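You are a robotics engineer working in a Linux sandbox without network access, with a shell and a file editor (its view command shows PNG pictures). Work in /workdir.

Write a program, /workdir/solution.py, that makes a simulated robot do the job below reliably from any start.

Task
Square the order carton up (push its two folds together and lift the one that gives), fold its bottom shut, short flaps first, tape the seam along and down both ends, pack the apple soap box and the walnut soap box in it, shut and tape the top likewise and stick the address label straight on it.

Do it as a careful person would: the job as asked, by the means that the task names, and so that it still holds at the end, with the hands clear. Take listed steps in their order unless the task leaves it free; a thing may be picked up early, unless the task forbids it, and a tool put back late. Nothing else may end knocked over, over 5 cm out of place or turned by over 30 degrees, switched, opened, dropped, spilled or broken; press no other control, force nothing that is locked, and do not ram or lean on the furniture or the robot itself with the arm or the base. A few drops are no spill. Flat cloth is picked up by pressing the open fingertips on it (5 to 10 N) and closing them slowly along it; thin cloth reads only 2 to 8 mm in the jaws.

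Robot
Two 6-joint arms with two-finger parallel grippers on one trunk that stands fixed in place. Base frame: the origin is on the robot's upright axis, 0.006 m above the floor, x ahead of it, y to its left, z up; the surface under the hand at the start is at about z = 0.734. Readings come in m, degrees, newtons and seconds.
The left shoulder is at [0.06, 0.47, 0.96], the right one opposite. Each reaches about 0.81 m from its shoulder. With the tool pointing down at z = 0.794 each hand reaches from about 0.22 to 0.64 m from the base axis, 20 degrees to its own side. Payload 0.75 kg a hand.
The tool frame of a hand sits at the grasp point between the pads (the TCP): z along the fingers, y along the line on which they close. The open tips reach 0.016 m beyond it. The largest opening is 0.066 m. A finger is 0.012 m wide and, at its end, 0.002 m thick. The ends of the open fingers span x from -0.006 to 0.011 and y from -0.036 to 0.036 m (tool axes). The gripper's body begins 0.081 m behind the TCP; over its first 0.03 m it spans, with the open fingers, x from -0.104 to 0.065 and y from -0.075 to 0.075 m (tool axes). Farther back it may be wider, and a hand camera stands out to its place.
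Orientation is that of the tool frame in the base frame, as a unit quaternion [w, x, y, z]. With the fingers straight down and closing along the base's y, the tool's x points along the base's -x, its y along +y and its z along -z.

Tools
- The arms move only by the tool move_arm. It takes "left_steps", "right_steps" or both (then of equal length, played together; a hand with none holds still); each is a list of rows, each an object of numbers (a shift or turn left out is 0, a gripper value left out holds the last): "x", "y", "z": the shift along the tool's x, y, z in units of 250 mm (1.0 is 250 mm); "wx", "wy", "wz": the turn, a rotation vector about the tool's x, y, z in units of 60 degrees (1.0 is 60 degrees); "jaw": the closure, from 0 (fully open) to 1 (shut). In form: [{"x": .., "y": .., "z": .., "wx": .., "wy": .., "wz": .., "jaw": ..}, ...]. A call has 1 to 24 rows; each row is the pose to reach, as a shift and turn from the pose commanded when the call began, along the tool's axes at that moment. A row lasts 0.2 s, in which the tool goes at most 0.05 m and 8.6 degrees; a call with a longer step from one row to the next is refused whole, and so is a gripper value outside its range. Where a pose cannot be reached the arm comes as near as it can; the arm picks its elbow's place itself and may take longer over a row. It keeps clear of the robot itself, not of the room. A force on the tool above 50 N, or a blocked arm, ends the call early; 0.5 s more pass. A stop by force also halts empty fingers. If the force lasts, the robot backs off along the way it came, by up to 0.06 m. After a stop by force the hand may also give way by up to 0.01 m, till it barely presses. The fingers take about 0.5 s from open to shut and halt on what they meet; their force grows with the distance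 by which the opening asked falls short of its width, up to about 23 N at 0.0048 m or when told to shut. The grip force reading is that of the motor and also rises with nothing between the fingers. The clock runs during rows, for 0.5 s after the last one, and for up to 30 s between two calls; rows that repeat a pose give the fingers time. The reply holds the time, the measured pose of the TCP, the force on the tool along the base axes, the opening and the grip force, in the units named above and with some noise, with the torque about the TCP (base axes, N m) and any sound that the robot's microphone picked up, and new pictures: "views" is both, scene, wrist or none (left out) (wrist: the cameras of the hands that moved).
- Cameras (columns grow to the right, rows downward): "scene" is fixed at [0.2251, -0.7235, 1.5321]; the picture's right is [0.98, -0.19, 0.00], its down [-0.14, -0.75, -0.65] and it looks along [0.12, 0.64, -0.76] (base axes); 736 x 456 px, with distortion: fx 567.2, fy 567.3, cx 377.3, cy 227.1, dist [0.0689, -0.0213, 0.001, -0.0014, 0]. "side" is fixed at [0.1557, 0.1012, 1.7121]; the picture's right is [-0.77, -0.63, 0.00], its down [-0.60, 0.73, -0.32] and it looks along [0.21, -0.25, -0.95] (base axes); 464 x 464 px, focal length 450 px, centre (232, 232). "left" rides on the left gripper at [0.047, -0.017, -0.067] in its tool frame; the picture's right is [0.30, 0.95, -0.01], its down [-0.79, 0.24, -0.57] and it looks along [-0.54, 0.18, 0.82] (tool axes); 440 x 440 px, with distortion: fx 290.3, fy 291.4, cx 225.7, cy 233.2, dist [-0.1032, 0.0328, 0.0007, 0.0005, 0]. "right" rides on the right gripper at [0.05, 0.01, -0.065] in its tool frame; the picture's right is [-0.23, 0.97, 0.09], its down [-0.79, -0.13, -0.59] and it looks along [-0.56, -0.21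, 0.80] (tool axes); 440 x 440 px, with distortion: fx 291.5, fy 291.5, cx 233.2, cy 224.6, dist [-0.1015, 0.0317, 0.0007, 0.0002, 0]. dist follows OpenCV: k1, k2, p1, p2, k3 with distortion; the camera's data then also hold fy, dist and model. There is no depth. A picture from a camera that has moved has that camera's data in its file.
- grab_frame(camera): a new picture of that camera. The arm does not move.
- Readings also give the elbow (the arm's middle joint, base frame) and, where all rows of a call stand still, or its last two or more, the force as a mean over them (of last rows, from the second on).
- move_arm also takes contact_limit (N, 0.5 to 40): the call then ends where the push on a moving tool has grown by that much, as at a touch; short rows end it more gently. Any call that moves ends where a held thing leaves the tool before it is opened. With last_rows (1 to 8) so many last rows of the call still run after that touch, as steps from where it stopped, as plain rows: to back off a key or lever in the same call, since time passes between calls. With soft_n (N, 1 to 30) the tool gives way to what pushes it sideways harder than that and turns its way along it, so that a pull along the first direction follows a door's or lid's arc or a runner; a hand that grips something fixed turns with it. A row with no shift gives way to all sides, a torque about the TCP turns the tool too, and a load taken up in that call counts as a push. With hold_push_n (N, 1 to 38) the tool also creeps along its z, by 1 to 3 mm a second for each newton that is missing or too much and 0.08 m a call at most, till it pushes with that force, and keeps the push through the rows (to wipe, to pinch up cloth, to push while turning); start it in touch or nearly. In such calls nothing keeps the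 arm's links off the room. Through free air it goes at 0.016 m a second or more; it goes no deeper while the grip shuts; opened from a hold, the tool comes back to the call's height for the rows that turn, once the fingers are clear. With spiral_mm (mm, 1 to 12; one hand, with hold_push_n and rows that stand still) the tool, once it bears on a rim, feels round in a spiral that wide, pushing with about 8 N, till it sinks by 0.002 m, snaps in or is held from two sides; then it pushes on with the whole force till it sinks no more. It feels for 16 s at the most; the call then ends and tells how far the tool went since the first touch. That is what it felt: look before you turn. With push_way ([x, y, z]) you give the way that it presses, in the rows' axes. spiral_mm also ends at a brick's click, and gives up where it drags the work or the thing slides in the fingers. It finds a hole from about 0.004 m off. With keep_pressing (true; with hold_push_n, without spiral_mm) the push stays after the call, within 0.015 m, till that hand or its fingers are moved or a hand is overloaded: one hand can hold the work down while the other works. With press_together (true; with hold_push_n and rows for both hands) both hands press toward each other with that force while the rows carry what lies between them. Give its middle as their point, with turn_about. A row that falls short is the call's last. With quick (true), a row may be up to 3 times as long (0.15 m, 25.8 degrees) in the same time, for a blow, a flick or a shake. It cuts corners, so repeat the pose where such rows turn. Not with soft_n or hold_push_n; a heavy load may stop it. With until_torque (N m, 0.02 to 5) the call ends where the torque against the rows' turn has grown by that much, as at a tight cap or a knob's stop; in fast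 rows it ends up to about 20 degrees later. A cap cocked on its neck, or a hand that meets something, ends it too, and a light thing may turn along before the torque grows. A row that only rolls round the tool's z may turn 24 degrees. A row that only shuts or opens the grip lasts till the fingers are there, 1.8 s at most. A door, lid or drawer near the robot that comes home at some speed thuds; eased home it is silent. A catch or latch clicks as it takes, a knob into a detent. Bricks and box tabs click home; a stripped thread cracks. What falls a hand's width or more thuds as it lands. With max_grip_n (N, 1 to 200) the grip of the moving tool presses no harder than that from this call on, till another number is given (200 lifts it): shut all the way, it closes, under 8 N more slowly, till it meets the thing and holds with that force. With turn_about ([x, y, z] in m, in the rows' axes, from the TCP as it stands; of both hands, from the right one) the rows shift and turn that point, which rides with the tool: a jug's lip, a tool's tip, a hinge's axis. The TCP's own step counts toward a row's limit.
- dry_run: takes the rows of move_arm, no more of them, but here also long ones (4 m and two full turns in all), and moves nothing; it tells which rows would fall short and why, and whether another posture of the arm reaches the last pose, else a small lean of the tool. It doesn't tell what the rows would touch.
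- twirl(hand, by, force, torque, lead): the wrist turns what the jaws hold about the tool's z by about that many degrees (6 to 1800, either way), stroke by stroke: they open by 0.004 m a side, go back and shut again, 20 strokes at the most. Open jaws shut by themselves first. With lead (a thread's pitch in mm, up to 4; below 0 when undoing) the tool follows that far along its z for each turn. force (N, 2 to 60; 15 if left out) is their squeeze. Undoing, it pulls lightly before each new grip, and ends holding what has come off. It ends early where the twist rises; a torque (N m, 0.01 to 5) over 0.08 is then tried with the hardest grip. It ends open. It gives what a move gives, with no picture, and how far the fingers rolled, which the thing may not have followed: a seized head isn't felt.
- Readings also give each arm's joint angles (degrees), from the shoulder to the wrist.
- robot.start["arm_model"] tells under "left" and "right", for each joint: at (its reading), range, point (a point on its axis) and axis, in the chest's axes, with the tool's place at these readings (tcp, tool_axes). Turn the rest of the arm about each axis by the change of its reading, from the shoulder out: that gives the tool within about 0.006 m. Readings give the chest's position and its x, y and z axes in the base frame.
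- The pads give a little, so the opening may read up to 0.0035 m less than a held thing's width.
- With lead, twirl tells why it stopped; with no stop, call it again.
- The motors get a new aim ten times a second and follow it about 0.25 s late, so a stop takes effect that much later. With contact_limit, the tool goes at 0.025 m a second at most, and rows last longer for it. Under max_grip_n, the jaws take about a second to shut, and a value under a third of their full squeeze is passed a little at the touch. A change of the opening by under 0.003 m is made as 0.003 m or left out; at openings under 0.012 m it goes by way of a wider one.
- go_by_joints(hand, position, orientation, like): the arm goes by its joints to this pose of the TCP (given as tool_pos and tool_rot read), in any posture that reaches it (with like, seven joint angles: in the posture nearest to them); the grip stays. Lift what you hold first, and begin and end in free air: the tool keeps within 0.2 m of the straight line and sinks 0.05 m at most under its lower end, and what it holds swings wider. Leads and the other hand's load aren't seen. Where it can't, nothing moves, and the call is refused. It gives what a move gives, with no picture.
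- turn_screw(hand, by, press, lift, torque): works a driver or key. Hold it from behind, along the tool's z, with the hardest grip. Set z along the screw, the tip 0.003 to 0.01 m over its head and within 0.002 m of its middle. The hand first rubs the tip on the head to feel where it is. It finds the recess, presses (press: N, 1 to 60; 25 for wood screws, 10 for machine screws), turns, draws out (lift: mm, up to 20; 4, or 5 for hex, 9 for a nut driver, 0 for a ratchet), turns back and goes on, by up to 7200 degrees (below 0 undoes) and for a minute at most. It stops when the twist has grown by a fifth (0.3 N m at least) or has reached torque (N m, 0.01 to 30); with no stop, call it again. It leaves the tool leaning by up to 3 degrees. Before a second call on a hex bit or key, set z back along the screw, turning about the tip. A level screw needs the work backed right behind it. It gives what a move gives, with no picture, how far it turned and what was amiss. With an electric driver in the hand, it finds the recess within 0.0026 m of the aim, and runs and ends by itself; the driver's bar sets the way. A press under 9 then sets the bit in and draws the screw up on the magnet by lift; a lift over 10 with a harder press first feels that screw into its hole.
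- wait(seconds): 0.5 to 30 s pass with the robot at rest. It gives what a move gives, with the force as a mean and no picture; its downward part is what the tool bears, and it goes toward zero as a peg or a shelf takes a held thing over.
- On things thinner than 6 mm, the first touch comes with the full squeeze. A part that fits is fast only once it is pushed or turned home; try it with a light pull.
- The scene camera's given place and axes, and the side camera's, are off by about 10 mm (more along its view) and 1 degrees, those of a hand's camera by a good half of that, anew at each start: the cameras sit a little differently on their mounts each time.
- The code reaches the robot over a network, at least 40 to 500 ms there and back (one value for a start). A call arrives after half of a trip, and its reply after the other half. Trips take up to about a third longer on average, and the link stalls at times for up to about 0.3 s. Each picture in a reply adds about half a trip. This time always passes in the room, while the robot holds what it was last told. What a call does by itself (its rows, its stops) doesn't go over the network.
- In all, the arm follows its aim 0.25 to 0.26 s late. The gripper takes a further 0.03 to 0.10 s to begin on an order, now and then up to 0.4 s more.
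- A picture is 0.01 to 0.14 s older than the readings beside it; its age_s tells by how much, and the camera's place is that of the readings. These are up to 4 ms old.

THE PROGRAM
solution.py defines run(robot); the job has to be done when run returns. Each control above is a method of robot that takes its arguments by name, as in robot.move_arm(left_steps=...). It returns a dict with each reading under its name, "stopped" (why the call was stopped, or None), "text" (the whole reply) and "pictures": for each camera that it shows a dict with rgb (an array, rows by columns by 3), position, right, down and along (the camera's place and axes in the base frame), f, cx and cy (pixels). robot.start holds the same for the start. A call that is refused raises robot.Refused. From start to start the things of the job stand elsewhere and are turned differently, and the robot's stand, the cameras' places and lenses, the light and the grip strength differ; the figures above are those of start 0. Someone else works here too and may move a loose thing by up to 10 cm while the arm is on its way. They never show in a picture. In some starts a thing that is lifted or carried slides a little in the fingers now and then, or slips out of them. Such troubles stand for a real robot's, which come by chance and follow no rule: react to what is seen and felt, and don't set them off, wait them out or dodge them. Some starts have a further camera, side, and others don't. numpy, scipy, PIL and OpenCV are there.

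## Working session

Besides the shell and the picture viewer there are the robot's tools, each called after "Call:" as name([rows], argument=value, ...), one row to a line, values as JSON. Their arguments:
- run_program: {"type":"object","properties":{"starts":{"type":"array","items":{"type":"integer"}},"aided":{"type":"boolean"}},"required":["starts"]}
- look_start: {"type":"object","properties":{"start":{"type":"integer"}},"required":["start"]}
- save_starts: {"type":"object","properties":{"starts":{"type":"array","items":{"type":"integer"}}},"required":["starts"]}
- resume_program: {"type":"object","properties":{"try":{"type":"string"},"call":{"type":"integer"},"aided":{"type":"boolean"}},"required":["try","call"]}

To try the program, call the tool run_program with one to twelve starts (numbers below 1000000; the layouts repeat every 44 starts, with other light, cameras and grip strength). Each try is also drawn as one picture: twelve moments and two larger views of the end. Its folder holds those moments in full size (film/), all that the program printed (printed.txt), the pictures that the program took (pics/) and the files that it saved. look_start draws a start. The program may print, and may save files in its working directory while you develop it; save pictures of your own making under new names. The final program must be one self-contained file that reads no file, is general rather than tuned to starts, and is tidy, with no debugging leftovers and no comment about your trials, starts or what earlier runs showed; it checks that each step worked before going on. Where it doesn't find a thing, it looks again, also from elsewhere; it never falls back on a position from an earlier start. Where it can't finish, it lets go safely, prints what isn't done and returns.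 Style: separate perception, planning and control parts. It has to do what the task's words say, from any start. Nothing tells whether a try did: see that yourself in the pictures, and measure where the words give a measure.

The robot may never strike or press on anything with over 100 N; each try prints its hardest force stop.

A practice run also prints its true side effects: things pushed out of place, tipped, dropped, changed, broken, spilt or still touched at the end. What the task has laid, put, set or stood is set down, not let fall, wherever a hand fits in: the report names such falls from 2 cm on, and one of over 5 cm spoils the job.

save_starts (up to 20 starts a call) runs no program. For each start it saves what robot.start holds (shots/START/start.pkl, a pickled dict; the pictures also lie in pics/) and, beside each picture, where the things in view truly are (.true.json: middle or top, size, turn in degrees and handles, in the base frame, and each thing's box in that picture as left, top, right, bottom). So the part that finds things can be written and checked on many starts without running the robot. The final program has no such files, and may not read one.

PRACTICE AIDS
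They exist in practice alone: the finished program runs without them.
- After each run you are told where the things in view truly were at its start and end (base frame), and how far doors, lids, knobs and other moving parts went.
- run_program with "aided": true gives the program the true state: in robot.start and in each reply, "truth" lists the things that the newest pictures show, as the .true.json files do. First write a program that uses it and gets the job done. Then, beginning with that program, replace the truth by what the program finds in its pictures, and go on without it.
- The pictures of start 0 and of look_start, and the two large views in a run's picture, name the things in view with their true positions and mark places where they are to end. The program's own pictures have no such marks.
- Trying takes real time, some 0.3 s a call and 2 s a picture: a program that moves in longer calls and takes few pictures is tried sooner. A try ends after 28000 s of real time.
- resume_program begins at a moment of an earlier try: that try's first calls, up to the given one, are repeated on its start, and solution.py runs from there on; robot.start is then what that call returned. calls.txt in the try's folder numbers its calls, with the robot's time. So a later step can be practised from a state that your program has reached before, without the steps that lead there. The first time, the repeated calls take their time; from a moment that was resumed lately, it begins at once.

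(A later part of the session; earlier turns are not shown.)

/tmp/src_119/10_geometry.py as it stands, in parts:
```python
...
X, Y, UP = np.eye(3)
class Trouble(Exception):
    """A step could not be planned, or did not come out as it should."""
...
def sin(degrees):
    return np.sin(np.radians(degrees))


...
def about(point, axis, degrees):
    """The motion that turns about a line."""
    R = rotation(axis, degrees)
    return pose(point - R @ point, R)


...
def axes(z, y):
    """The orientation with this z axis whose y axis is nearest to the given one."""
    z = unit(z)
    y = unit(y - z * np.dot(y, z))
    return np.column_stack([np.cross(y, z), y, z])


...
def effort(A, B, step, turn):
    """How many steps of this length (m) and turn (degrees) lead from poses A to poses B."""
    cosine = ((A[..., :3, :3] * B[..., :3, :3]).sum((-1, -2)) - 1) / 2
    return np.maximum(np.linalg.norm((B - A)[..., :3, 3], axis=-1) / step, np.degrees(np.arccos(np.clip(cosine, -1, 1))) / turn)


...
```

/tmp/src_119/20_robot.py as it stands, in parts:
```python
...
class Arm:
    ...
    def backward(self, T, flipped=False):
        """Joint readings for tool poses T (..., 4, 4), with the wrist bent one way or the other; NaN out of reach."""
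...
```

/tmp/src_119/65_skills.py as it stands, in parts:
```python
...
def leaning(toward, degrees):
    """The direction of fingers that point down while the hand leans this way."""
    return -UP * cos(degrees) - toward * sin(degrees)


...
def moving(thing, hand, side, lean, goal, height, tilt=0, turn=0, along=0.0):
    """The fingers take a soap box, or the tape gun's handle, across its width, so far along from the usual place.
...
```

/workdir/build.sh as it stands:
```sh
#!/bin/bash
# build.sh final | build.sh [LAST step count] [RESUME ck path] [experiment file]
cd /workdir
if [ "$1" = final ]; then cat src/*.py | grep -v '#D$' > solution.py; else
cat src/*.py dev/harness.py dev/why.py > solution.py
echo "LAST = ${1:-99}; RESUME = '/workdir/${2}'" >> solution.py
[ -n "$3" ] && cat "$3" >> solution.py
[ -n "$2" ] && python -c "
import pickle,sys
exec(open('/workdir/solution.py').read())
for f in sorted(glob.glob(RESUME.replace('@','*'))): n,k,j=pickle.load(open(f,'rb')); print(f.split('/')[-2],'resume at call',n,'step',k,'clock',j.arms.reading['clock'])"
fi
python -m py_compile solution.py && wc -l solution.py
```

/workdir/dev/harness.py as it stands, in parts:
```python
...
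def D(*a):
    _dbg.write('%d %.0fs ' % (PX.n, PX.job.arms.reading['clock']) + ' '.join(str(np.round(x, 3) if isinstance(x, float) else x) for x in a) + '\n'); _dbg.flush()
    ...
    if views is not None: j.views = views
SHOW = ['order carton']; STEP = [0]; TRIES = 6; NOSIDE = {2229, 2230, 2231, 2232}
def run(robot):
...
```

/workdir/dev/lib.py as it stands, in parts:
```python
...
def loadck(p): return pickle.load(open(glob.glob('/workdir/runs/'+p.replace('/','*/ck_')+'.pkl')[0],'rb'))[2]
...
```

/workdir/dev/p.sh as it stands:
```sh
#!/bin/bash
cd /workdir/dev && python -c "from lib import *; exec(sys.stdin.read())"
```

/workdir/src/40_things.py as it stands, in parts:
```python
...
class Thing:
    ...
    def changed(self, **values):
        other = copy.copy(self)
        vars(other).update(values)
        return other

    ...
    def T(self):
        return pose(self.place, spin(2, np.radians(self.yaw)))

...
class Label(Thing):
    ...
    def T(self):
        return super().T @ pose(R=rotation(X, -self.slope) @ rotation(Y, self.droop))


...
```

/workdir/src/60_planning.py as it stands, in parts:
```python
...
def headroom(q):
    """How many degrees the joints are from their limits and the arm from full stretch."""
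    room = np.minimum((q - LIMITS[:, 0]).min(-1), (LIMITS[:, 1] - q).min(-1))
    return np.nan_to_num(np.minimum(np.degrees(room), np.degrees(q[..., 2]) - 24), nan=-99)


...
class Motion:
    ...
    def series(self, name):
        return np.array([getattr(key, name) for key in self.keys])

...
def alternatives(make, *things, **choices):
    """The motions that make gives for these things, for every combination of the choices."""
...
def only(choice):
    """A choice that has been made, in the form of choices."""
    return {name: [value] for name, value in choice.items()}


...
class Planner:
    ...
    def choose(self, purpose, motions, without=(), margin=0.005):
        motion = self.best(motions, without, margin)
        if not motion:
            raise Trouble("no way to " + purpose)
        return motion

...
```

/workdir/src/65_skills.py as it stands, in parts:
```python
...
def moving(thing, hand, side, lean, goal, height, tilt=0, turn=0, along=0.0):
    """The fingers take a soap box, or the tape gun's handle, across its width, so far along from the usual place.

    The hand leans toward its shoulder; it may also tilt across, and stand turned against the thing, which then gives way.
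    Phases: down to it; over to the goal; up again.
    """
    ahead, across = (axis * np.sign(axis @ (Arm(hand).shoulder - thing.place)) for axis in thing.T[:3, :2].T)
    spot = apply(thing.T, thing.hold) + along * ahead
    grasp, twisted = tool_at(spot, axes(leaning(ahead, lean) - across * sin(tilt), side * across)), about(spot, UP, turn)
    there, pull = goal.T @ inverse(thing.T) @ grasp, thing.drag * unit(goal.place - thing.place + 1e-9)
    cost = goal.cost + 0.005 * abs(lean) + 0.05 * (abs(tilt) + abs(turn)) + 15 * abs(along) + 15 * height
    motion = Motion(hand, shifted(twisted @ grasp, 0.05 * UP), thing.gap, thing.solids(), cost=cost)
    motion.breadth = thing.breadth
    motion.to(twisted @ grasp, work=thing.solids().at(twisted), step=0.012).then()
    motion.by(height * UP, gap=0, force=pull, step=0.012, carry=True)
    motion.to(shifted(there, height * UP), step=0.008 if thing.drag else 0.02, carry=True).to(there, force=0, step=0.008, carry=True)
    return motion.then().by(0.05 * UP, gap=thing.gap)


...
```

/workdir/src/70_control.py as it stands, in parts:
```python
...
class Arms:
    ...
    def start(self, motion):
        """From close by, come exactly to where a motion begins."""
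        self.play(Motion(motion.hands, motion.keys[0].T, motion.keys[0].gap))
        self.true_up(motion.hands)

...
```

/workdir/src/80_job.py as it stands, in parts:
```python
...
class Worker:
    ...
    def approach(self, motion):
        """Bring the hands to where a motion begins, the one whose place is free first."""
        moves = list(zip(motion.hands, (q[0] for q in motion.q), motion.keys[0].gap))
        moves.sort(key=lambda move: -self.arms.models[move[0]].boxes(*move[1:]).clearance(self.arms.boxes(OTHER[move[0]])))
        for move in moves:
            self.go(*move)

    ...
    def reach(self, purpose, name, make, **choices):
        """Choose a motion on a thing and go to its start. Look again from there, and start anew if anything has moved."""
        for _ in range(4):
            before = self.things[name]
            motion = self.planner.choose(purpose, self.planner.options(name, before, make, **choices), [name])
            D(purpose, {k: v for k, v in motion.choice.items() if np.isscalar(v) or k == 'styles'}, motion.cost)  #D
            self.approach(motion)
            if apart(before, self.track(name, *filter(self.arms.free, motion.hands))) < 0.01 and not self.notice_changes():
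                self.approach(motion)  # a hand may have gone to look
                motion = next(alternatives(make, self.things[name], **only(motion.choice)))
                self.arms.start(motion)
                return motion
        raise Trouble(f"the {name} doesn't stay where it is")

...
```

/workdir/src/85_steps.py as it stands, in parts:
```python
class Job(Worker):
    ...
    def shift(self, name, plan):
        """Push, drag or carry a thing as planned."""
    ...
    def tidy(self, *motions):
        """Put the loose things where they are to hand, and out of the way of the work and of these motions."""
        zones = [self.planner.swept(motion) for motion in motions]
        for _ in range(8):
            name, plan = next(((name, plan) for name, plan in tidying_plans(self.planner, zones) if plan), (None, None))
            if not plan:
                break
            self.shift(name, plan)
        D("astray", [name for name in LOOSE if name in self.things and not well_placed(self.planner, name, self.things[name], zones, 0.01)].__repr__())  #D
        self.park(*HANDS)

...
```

```bash
cd /workdir && dev/p.sh <<'EOF'
j=loadck('128_start2240/1')
P=j.planner
a=j.things['apple']
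for yaw in (-28.8,-29.2,-31.7,-32.4):
    s=a.changed(yaw=yaw)
    m=moving(s,'left',1,0,s,0.008)
    for fl in (False,True):
        q=j.arms.models['left'].backward(m.series('T')[:,0],fl)
        print(yaw,fl,np.degrees(q[0]).round(1),headroom(q).min())
print(np.degrees(j.arms.models['left'].offsets))
EOF
sed -n 40,60p runs/128_start2240/dbg.txt | cut -c1-200
```

```text
-28.8 False [30.3 29.3 96.1  2.9 53.3  5.7] 34.78715763443156
-28.8 True [  30.3   29.3   96.1 -177.1  -55.2 -174.3] -2.052307821075292
-29.2 False [30.3 29.3 96.1  2.9 53.3  5.3] 34.787157634431544
-29.2 True [  30.3   29.3   96.1 -177.1  -55.2 -174.7] -2.052307821075292
-31.7 False [ 30.3  29.3  96.1   2.9  53.3 182.8] -7.757181707079772
-31.7 True [  30.3   29.3   96.1 -177.1  -55.2    2.8] -2.052307821075292
-32.4 False [ 30.3  29.3  96.1   2.9  53.3 182.1] -7.057181707079764
-32.4 True [  30.3   29.3   96.1 -177.1  -55.2    2.1] -2.052307821075292
[ 0.6207  0.4152  0.2057 -2.5589  0.9468 -3.6718]
116 211s move the apple {'hand': 'left', 'side': 1, 'lean': 0, 'height': 0.008, 'tilt': 0, 'turn': 0, 'along': 0} 0.544
120 220s   see apple {'x': 0.444, 'y': 0.241, 'yaw': -29.5, 'table': 0.739} agr [(0.65, 84), (0.67, 43), (0.54, 67)] res 0.80 err [-1.  2.  1.] 0.5
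125 230s    l [0.442 0.303 0.773] err [ 2. -7.  5.] 2deg F [-1.9, -3.4, 11.9] gap 0.054
130 233s   see apple {'x': 0.449, 'y': 0.3, 'yaw': -34.6, 'table': 0.739} agr [(0.66, 85), (0.77, 75), (0.57, 68)] res 0.80 err [-2.  2.  1.] -0.6
130 233s move the walnut {'hand': 'left', 'side': 1, 'lean': 0, 'height': 0.008, 'tilt': 0, 'turn': 0, 'along': 0} 1.013
134 238s   see walnut {'x': 0.327, 'y': 0.03, 'yaw': -57.2, 'table': 0.739} agr [(0.72, 79), (0.71, 40), (0.73, 65)] res 0.77 err [-2.  1.  1.] 0.8
138 250s    l [0.322 0.307 0.769] err [ 2. -3.  1.] 1deg F [-1.5, -1.1, 14.6] gap 0.054
143 252s   see walnut {'x': 0.321, 'y': 0.306, 'yaw': -58.0, 'table': 0.739} agr [(0.68, 89), (0.81, 65), (0.76, 67)] res 0.76 err [-3.  1.  1.] -0.0
143 252s astray []
145 258s CK 1r3
145 258s plan [np.float64(1.1970647119087097), np.float64(1.8317234954059398), np.float64(1.8257104692959043)] [ 0.38  -0.123] -87.0
145 258s move the gun {'hand': 'right', 'side': -1, 'lean': 0, 'tilt': 0, 'height': 0.002} 1.088
149 273s   see gun {'x': 0.413, 'y': -0.482, 'yaw': -37.1, 'table': 0.739} agr [(0.58, 25), (0.7, 28), (0.78, 100)] res 0.85 err [-2.  5.  1.] -0.1
158 286s    r [ 0.36  -0.526  0.771] err [-2. -1. -0.] 1deg F [-5.7, 1.4, 4.1] gap 0.022
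163 289s   see gun {'x': 0.408, 'y': -0.541, 'yaw': -36.8, 'table': 0.739} agr [(0.0, 0), (0.75, 23), (0.8, 94)] res 0.86 err [-2.  4.  1.] -0.8
163 289s astray []
165 294s move the carton {'styles': {'left': (30, 0, 1), 'right': (16, 0, -1)}, 'along': 0} 1.197
171 301s   see carton {'x': 0.438, 'y': -0.143, 'yaw': -85.5, 'table': 0.739, 'flap1': 5.0, 'flap3': 0.0, 'flap0': 0.0, 'flap2': 2.5} agr [(0.76, 124), (0.84, 194), (0.82, 55), (0.82, 45)] res 1.00 er
181 318s    l [ 0.384 -0.049  0.78 ] err [ 8.  2. -2.] 1deg F [8.2, -0.8, -5.4] gap 0.066
181 318s    r [ 0.394 -0.373  0.781] err [ 2. -1.  1.] 1deg F [5.1, -9.2, -4.3] gap 0.066
183 320s    l [ 0.377 -0.05   0.781] err [11.  6. -1.] 1deg F [-1.0, 10.7, -2.5] gap 0.066
```

```bash
cd /workdir && grep -n "class Trouble" -A4 src/*.py; grep -n "def effort" -A6 src/10_geometry.py; grep -n "def apart" -A5 src/*.py; grep -n "np.sign" src/65_skills.py src/66_skills2.py | cut -c1-200; cat dev/e.sh
```

```text
src/10_geometry.py:22:class Trouble(Exception):
src/10_geometry.py-23-    """A step could not be planned, or did not come out as it should."""
src/10_geometry.py-24-
src/10_geometry.py-25-
src/10_geometry.py-26-def unit(v):
118:def effort(A, B, step, turn):
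119-    """How many steps of this length (m) and turn (degrees) lead from poses A to poses B."""
120-    cosine = ((A[..., :3, :3] * B[..., :3, :3]).sum((-1, -2)) - 1) / 2
121-    return np.maximum(np.linalg.norm((B - A)[..., :3, 3], axis=-1) / step, np.degrees(np.arccos(np.clip(cosine, -1, 1))) / turn)
122-
123-
124-def steps(A, B, step, turn, least=1):
src/50_perception.py:70:def apart(thing, other):
src/50_perception.py-71-    """How far two states of a thing are from each other, at the most."""
src/50_perception.py-72-    return np.linalg.norm(thing.solids().corners() - other.solids().corners(), axis=-1).max()
src/50_perception.py-73-
src/50_perception.py-74-
src/50_perception.py-75-def refine(thing, views, reaches=(5, 3, 2, 1.3, 1), **doubts):
src/65_skills.py:27:    ahead, across = (axis * np.sign(axis @ (Arm(hand).shoulder - thing.place)) for axis in thing.T[:3, :2].T)
src/66_skills2.py:91:            tilted = rotation(np.cross(UP, crease) * np.sign(crease @ Y) * -Arm(hand).sign, sideways)
src/66_skills2.py:119:    return carton.middle[:3, 3] + (HEIGHT + CARD) / 2 * UP, carton.T[:3, 0] * np.sign(carton.T[1, 0])
#!/bin/bash
cd /workdir/dev && python -c "from sub import *; import sys; exec(sys.stdin.read())"
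```

```bash
cd /workdir && cat src/66_skills2.py
```

```text
def wall_for(hand, carton, walls):
    """Of two opposite walls, the one on this hand's side."""
    return max(walls, key=lambda wall: carton.walls()[wall, 1, 1] * Arm(hand).sign)


def handling(carton, styles, goal, turn, height, higher=0.0):
    """The open fingertips squeeze the end walls, lift the carton to a height, turn it over about the line between them
    and set it down at the goal.

    A hand's style is the slant of the line through its two fingertips, and its tilt about that line at the start and
    at the end; tilted by more than some 15 degrees, fingertips don't grip. Phases: squeeze; lift; turn; set down; off.
    """
    slack = 0.0
    if isinstance(carton, LyingCarton):  # the squeeze brings leaning walls upright
        slack, carton = 0.8 * WIDTH * abs(cos(carton.corner)), carton.changed(corner=90)
    middle, place, axis, solids, grips = carton.middle[:3, 3], goal.middle[:3, 3], seam_of(carton)[1], carton.solids(), []
    wanted = (0.1 + goal.table - np.array([middle[2], place[2]])).clip(0, (0.018, 0.012))
    for hand, (slant, *tilts) in styles.items():  # off the middle of the wall, where the hand would be too near the table
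        raised = (wanted + (0, higher * (1 - 0.5 * abs(sin(slant))))) @ [UP, UP @ rotation(axis, turn)]
        wall = shifted(carton.walls()[wall_for(hand, carton, SHORT)], raised)
        grips.append((wall @ pose(-0.004 * Y, spin(1, np.radians(slant)) @ axes(Y, X)), tilts))
    swivel = azimuth(seam_of(goal)[1]) - azimuth(axis)

    def key(part, above=0.0, clear=0.0, high=0.0):
        turned_over = about(middle, UP, part * swivel) @ about(middle, axis, part * turn)
        lift = carton.table + max(above - solids.at(turned_over).corners()[..., 2].min(), high - middle[2])
        moved, T = shifted(turned_over, part * (place - middle) * [1, 1, 0] + lift * UP), []
        for grip, tilts in grips:
            tilt = np.interp(part, (0, 1), tilts)
            T.append(moved @ backed(backed(grip, clear + 0.007 * abs(sin(tilt))) @ pose(R=spin(1, np.radians(tilt))), TIP))
        return dict(T=T, force=[(moved @ grip)[:3, 2] * (0 if clear else 12) for grip, _ in grips], work=solids.at(moved))

    cost = goal.cost + height + 10 * higher + sum(0.05 + 0.3 * abs(sin(slant)) for slant, _, _ in styles.values())
    motion = Motion(styles, gap=0.056, **key(0, clear=0.025 + slack), cost=cost)
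    motion.to(**key(0, clear=0.003), step=0.01).to(**key(0), rows=6).to(rows=2).then().to(**key(0, 0.025), step=0.005).then()
    for part in np.linspace(0, 1, abs(turn) // 20 + 3):
        motion.to(**key(part, 0.025, high=height), step=0.01, turn=4)
    motion.then().to(**key(1, 0.025), step=0.01).to(**key(1, 0.001), step=0.004).then()
    return motion.to(**key(1, clear=0.002), rows=6).to(**key(1, clear=0.025), step=0.012)


LIFTING = dict(make=handling, styles=list(product((0, 40, 140, 180, 220, 320), (-9, 9), (-9, 9))), height=(0.15, 0.21))
STANDING_UP = dict(LIFTING, turn=[90], higher=(0, 0.028))
CARRYING = dict(LIFTING, turn=[0], height=[0])


def shoving(thing, hand, spot, way, gap, lean, roll, swing=0, room=0.03):
    """Two fingertips push a thing from a spot at its side, as far as way goes. Phases: down; push; off."""
    out = -unit(way)
    touch = tool_at(apply(thing.T, spot), rotation(UP, swing) @ axes(leaning(out, lean), roll * np.cross(UP, out)))
    motion = Motion(hand, shifted(touch, 0.03 * UP + room * out), gap, thing.solids(), cost=0.005 * abs(swing)).by(-0.03 * UP).then()
    return motion.to(touch, step=0.008).by(way, step=0.008, carry=True).then().by(room * out, step=0.01).by(0.04 * UP)


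def pushing(soap, goal, **how):
    """Shut fingertips shove a soap box along one of its own axes."""
    way = goal.place - soap.place
    spot = 0.018 * UP - unit(way) @ soap.T[:3, :3] * (np.array(soap.size) / 2 + 0.006)
    return shoving(soap, spot=spot, way=way, gap=0, room=0.007, **how)


SHOVING = dict(make=shoving, lean=(35, 45, 55), roll=(1, -1))
PUSHING = dict(make=pushing, hand=HANDS, lean=(15, 35, 55), roll=(1, -1), swing=(0, 45, -45, 90, -90, 135, -135))


def folding(carton, styles, flaps, hard=1.0):
    """A hand lays its outer pad on a flap and folds it in. The other one does the same with the opposite flap, or else
    backs that wall up with its shut fingers.

    The short flaps are pressed far into the carton, so that they spring back to level. A hand's style is its roll, and
    its lean outward and along the crease. Phases: down; begin to fold; fold; ease off.
    """
    short, gap = flaps[0] in SHORT, 0.034
    backing, steadying = (0.012, 0.08) if carton.flaps[flaps[0] - 2] < 10 else (-0.018, 0.35)  # the lower it is backed, the sooner it tips

    def key(angle, part=1.0, clear=0.0, above=0.0):
        T, forces, gaps = [], [], []
        bend = max(angle, min(*carton.flaps[list(flaps)], 85))
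        lever = np.interp(bend, (100, 140), (0.05, 0.037)) if short else 0.056
        for hand, (roll, lean, sideways) in styles.items():
            wall = wall_for(hand, carton, SHORT if short else LONG)
            crease, inward, _, hinge = carton.hinges()[wall, :3].T
            onto, along = cos(bend) * inward - sin(bend) * UP, sin(bend) * inward + cos(bend) * UP
            force = part * (0.2 if short else 0.39) / lever * (hard * onto - steadying * cos(bend) * along * (len(flaps) == 1))
            if wall in flaps:
                spot, lean = hinge + lever * along - (0.003 + clear) * onto, np.interp(bend, (100, 140), (lean, 2))
            else:
                spot, force = hinge + backing * UP - (0.006 + clear) * inward, max(force @ inward, 0) * inward
            tilted = rotation(np.cross(UP, crease) * np.sign(crease @ Y) * -Arm(hand).sign, sideways)
            R = tilted @ axes(leaning(-inward, lean), roll * inward)
            gaps.append(gap * (wall in flaps))
            T.append(tool_at(spot + above * UP, R, -roll * gaps[-1] / 2))
            forces.append(force)
        return dict(T=T, force=forces, gap=gaps, work=carton.folded(flaps, bend).solids())

    motion = Motion(styles, **key(0, 0, 0.012, 0.05), cost=sum(0.01 * (lean + abs(sideways)) for _, lean, sideways in styles.values()))
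    motion.to(**key(0, 0, 0.012), step=0.012).then().to(**key(0, 0), rows=3).to(**key(10), rows=5).to(**key(25), rows=3).then()
    for angle in range(30, 101 if short else 91, 10):
        motion.to(**key(angle), rows=2)
    if short:
        gap = 0.016
        for angle in (110, 125, 140, 152):
            motion.to(**key(angle), rows=3)
    motion.then()
    for angle, part in ((135, 0.6), (115, 0.3), (90, 0)) if short else ((70, 0.4), (52, 0)):
        motion.to(**key(angle, part), rows=3)
    return motion.to(**key(angle, 0, 0.008)).by(0.055 * UP)


FOLDING = {SHORT: dict(make=folding, flaps=[SHORT], styles=list(product((1, -1), (20, 28), (0, -8, 8)))),
           **{(flap,): dict(make=folding, flaps=[(flap,)], styles=list(product((1, -1), (15, 30, 40), (0, 15, 30, 40))))
              for flap in range(4)}}


def seam_of(carton):
    """The middle of the shut carton's top, and the way along its seam to the left."""
    return carton.middle[:3, 3] + (HEIGHT + CARD) / 2 * UP, carton.T[:3, 0] * np.sign(carton.T[1, 0])


def holding(carton, along, aside, lean, swing, roll):
    """The left fingertips press the carton's top down: astride the seam, or aside from it. Phases: on; off."""
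    top, ahead = seam_of(carton)
    out = rotation(UP, -swing) @ ahead
    touch = tool_at(top + along * ahead + aside * np.cross(ahead, UP) + 0.007 * UP, axes(leaning(out, lean), roll * np.cross(out, UP)))
    motion = Motion("left", shifted(touch, (0.03 if aside else 0.075) * UP), 0.034 if aside else OPEN, carton.folded().solids(),
                    cost=0.005 * lean)
    for angle in () if aside else (48, 60, 75):
        motion.to(shifted(touch, 0.058 * cos(angle) * UP), 2 * (WIDTH / 2 - 0.058 * sin(angle)), -10 * UP * (angle > 50), step=0.008,
                  rows=3)
    motion.to(touch, 0.034, step=0.008).to(force=-17 * UP, rows=4).then()
    return motion.to(force=0, rows=3).by(0.04 * UP, step=0.012)


HOLDING_ASTRIDE = dict(make=holding, along=[0.065], aside=[0], lean=(25, 37), swing=[0], roll=(1, -1))
HOLDING_ASIDE = dict(make=holding, along=(0, 0.03, 0.06), aside=[0.06], lean=(30, 40), swing=(70, 90, 110), roll=(1, -1))


def taking(thing, hand, grip, height, turn=0, cost=0.0):
    """The jaws may stand turned a little against the thing, which then gives way. Phases: down to it; up."""
    grasp = thing.T @ grip
    twisted = about(grasp[:3, 3], UP, turn)
    motion = Motion(hand, shifted(twisted @ grasp, min(height, 0.07) * UP), thing.gap, thing.solids()[:3], cost=cost + 0.05 * abs(turn))
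    motion.grip, motion.breadth = grip, thing.breadth
    return motion.to(twisted @ grasp, step=0.012).then().by(height * UP, gap=0, step=0.008, carry=True)


def laying(thing, hand, grip):
    """Phases: down onto the table; up without it."""
    grasp = thing.T @ grip
    motion = Motion(hand, shifted(grasp, 0.05 * UP), 0, cost=thing.cost)
    motion.load[hand] = thing.solids().at(inverse(grasp)).grown(-0.008)
    return motion.to(shifted(grasp, 0.015 * UP), step=0.012).to(grasp, step=0.004).then().by(0.06 * UP, gap=thing.gap, step=0.012)


def taking_gun(gun, lean, turn):
    return taking(gun, "right", HeldGun(lean).grip, 0.1, turn, 0.2 * abs(lean - 42))


def taping(carton, held, first, last, pull=1.2, firm=5.5):
    """The roller starts on one end wall, goes up it, along the seam and down the other end wall, where the tape is cut.

    The handle's slope (from level and ahead) goes from first to last; pull is the force that unwinds the tape, and firm
    presses it on. The roller is led round the edges at a distance, so as not to catch on them, and is pressed on again
    close behind them, since a long free span of tape snaps.
    Phases: onto the wall and a little way up; over the edge; along a part of the seam; on and over the edge; down; cut; off.
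    """
    (top, ahead), end, grip, solids = seam_of(carton), LENGTH / 2 + CARD, held.grip, carton.folded().solids()
    depth = 0.046 if carton.below else 0.054  # the top's tape stops short of the bottom's

    def key(along, down, facing, slope, press=0.0, drag=pull, clear=0.0):
        def direction(degrees):
            return cos(degrees) * ahead + sin(degrees) * UP

        R = axes(np.cross(UP, ahead), direction(slope + 90))
        gun = pose(top + along * ahead - down * UP + (0.0125 + clear) * direction(facing) - R @ Gun.roller, R)
        return dict(T=gun @ grip, force=drag * direction(facing - 90) - press * direction(facing), work=solids)

    motion = Motion("right", gap=0, **key(-end, depth, 180, first, 0, 0, 0.03), cost=0.1 * (abs(first - 90) + abs(last - 28)))
    motion.load["right"] = held.solids()
    motion.to(**key(-end, depth, 180, first, 0, 0), step=0.008).to(**key(-end, depth, 180, first, firm, 0), rows=6).to(rows=2)
    motion.to(**key(-end, depth - 0.014, 180, first, firm), rows=4).then()
    motion.to(**key(-end, 0.014, 180, first, firm), step=0.006).to(**key(-end, 0.003, 180, first, 1.5), rows=6)
    motion.to(**key(-end, -0.008, 180, first), rows=4).to(**key(-end, -0.008, 120, first), rows=3)
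    motion.to(**key(0.005 - end, -0.007, 90, first), rows=3).to(**key(0.014 - end, -0.005, 90, first), rows=4).then()
    motion.to(**key(0.015 - end, 0, 90, first), rows=2).to(**key(0.016 - end, 0, 90, first, firm), rows=5)
    motion.to(**key(-0.02, 0, 90, 85, firm + 1), step=0.008).then()
    for part in np.arange(1, 9) / 8:
        motion.to(**key(-0.02 + part * (end + 0.005), 0, 90, 85 + part * (last - 85), firm + 0.8 - part), rows=3)
    motion.to(**key(end, 0, 90, last, 2), rows=5).to(**key(end + 0.004, -0.003, 70, last), rows=4)
    motion.to(**key(end + 0.014, -0.006, 0, last), rows=5).to(**key(end + 0.014, 0.008, 0, last), rows=5).then()
    motion.to(**key(end + 0.012, 0.008, 0, last)).to(**key(end, 0.008, 0, last, 0.5), rows=4)
    motion.to(**key(end, 0.009, 0, last, firm), rows=6).to(**key(end, depth, 0, last, firm), step=0.006).then()
    for slope in (35, 42, 49, 56):
        motion.to(**key(end, depth, 0, slope, 4.5, 0), turn=2)
    return motion.then().to(**key(end, depth, 0, 56, 0, 0, 0.022), step=0.005).by(0.06 * UP)


TAKING_GUN = dict(make=taking_gun, lean=(42, 35), turn=(0, 7, -7))
TAPING = dict(make=taping, first=(90, 84), last=(28, 34))
PACKING_GRIP = pose((-0.024, 0, 0.027), axes(leaning(X, 12), -Y))  # high and near one end, so that the hand has room in the carton
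PACKING_LOAD = Soap(0, 0, 0, 0).solids().at(inverse(PACKING_GRIP))


def taking_soap(soap, end):
    return taking(soap, "left", pose(R=rotation(UP, end)) @ PACKING_GRIP, 0.05)


def packing(carton, hand, slot, side, tilt, entry):
    """The hand leans across the carton and sets the soap down beside its middle. Phases: down; out."""
    ahead = seam_of(carton)[1]
    across = np.cross(UP, ahead)

    def key(tilt, above):
        T = pose(R=rotation(across, tilt) @ axes(leaning(side * across, 30), side * np.cross(across, UP)))
        soap = PACKING_LOAD.at(T)
        low = np.r_[soap.T[0, :2, 3], soap.corners()[..., 2].min()]
        return shifted(T, carton.place + 0.031 * slot * ahead - 0.021 * side * across + (1.3 * CARD + above) * UP - low)

    way = [key(entry * -Arm(hand).sign, HEIGHT + FLAP + 0.015), key(-tilt * slot, 0.085), key(-tilt * slot, 0)]
    motion = Motion(hand, way[0], 0, cost=0.04 * tilt + 0.005 * entry)
    motion.load[hand] = PACKING_LOAD.grown(-0.01)
    motion.around = carton.folded(angle=0).solids().grown(-0.002)  # flaps that lean in a little give way
    motion.to(way[1], step=0.012, turn=4).to(way[2], step=0.007).then()
    return motion.to(way[1], OPEN, step=0.01).to(way[0], step=0.015)


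TAKING_SOAP = dict(make=taking_soap, end=(0, 180))
PACKING = dict(make=packing, side=(1, -1), tilt=(6, 14), entry=(0, 15, 30))


PINCH = 0.014  # how much of the label's length is between the fingers
SAG = 12  # by how many degrees it hangs down from them


def label_grip(swing, roll):
    """The tool's pose on the label, in a frame at the pinched end whose y runs along the label and whose z is its face."""
    return tool_at((0.03 * sin(swing), PINCH - 0.004 * abs(sin(swing)), 0), axes(heading(90 + swing), roll * UP))


def taking_label(feeder, hand, bend, swing, roll):
    """The fingers come round the label's free end, which they bend up as they shut. Phases: in; up."""
    front = pose((0, Feeder.label_front, Feeder.top + 0.001))
    pinch = feeder.T @ about(apply(front, (PINCH + 0.002) * Y), X, -bend) @ front @ label_grip(swing, roll)
    motion = Motion(hand, shifted(pinch, -0.025 * feeder.T[:3, 1]), 0.04, feeder.solids()[:1], cost=0.03 * bend + 0.01 * abs(swing))
    motion.to(pinch, step=0.006).then().by(0.03 * UP + 0.006 * feeder.T[:3, 1], gap=0, step=0.005)
    return motion.by(0.035 * UP + 0.018 * feeder.T[:3, 1], step=0.005).by(0.05 * UP, step=0.008)


def laying_label(carton, hand, grip, way, bend):
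    """The label's free end comes down first, and the rest is lowered after it. Phases: down; fingers off."""
    top, ahead = seam_of(carton)

    def key(height):
        span = np.sqrt(Label.length ** 2 - min(1.1 * height, Label.length * sin(bend + SAG)) ** 2)
        return pose(top - way * ahead * (span - Label.length / 2) + height * UP, axes(UP, way * ahead) @ rotation(X, -bend)) @ grip

    motion = Motion(hand, key(0.125), 0, carton.solids(), cost=0.02 * abs(bend - 40))
    for height in (0.085, 0.07, 0.055, 0.04, 0.028):
        motion.to(key(height), step=0.005)
    motion.then().by(0.004 * UP, gap=0.016, rows=4)
    return motion.to(backed(motion.keys[-1].T[0], 0.04), step=0.005).by(0.04 * UP)


def pressing(carton, hand, spots, lean, toward, roll):
    """The fingertips dab the top to either side of the seam, at spots (along it, apart). Phases: all but lifting off; off."""
    top, ahead = seam_of(carton)
    R = axes(leaning(toward * ahead, lean), roll * np.cross(ahead, UP))
    motion = Motion(hand, tool_at(top + spots[0][0] * ahead + 0.05 * UP, R), spots[0][1], carton.solids(), cost=0.03 * abs(lean - 22))
    for k, (along, gap) in enumerate(spots):
        motion.to(tool_at(top + along * ahead + 0.012 * UP, R), gap, step=0.012).by(-0.01 * UP, rows=2).to(force=-7 * UP, rows=3).to(rows=2)
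        if k == len(spots) - 1:
            motion.then()
        motion.by(0.008 * UP, force=0, rows=3)
    return motion.by(0.04 * UP)


TAKING_LABEL = dict(make=taking_label, hand=["left"], bend=(20, 27, 35, 50), swing=(-50, -25, 0, 25), roll=(1, -1))
LAYING_LABEL = dict(make=laying_label, hand=["left"], way=(1, -1), bend=(30, 40, 50))
PRESSING = dict(make=pressing, lean=(5, 22, 32), toward=(1, -1), roll=(1, -1))
```

```bash
cd /workdir && dev/e.sh <<'EOF'
sub(65,"axes(leaning(ahead, lean) - across * sin(tilt), side * across)), about(spot, UP, turn)","axes(leaning(ahead, lean) - across * sin(tilt), side * thing.T[:3, 1])), about(spot, UP, turn)")
sub(80,'''                self.approach(motion)  # a hand may have gone to look
                motion = next(alternatives(make, self.things[name], **only(motion.choice)))
                self.arms.start(motion)
                return motion
''','''                exact = next(alternatives(make, self.things[name], **only(motion.choice)))
                if effort(exact.keys[0].T, motion.keys[0].T, 0.03, 18).max() < 1:
                    self.approach(motion)  # a hand may have gone to look
                    self.arms.start(exact)
                    return exact
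''')
sub(10,'''    """A step could not be planned, or did not come out as it should."""
''','''    """A step did not come out as it should."""


class NoWay(Trouble):
    """None of the motions that would serve a purpose can be done."""
''')
sub(60,'''raise Trouble("no way to " + purpose)''','''raise NoWay("no way to " + purpose)''')
sub(85,'''                break
            self.shift(name, plan)
        D("astray"''','''                break
            with suppress(NoWay):  # it has been moved meanwhile
                self.shift(name, plan)
        D("astray"''')
EOF
awk 'length>140 && !/#D$/ {print FILENAME": "FNR}' src/*.py
cd dev; time G=XXXX python mock.py 0 14 24 29 2>&1 | tail -5; cd ..; sed -i 's/NOSIDE = {2229, 2230, 2231, 2232}/NOSIDE = {2203, 2204, 2205}/' dev/harness.py; ./build.sh
```

```text
24 917s cpu60 
29 890s cpu83 
2974 solution.py
real	1m23.781s
user	2m7.251s
sys	0m1.087s
```

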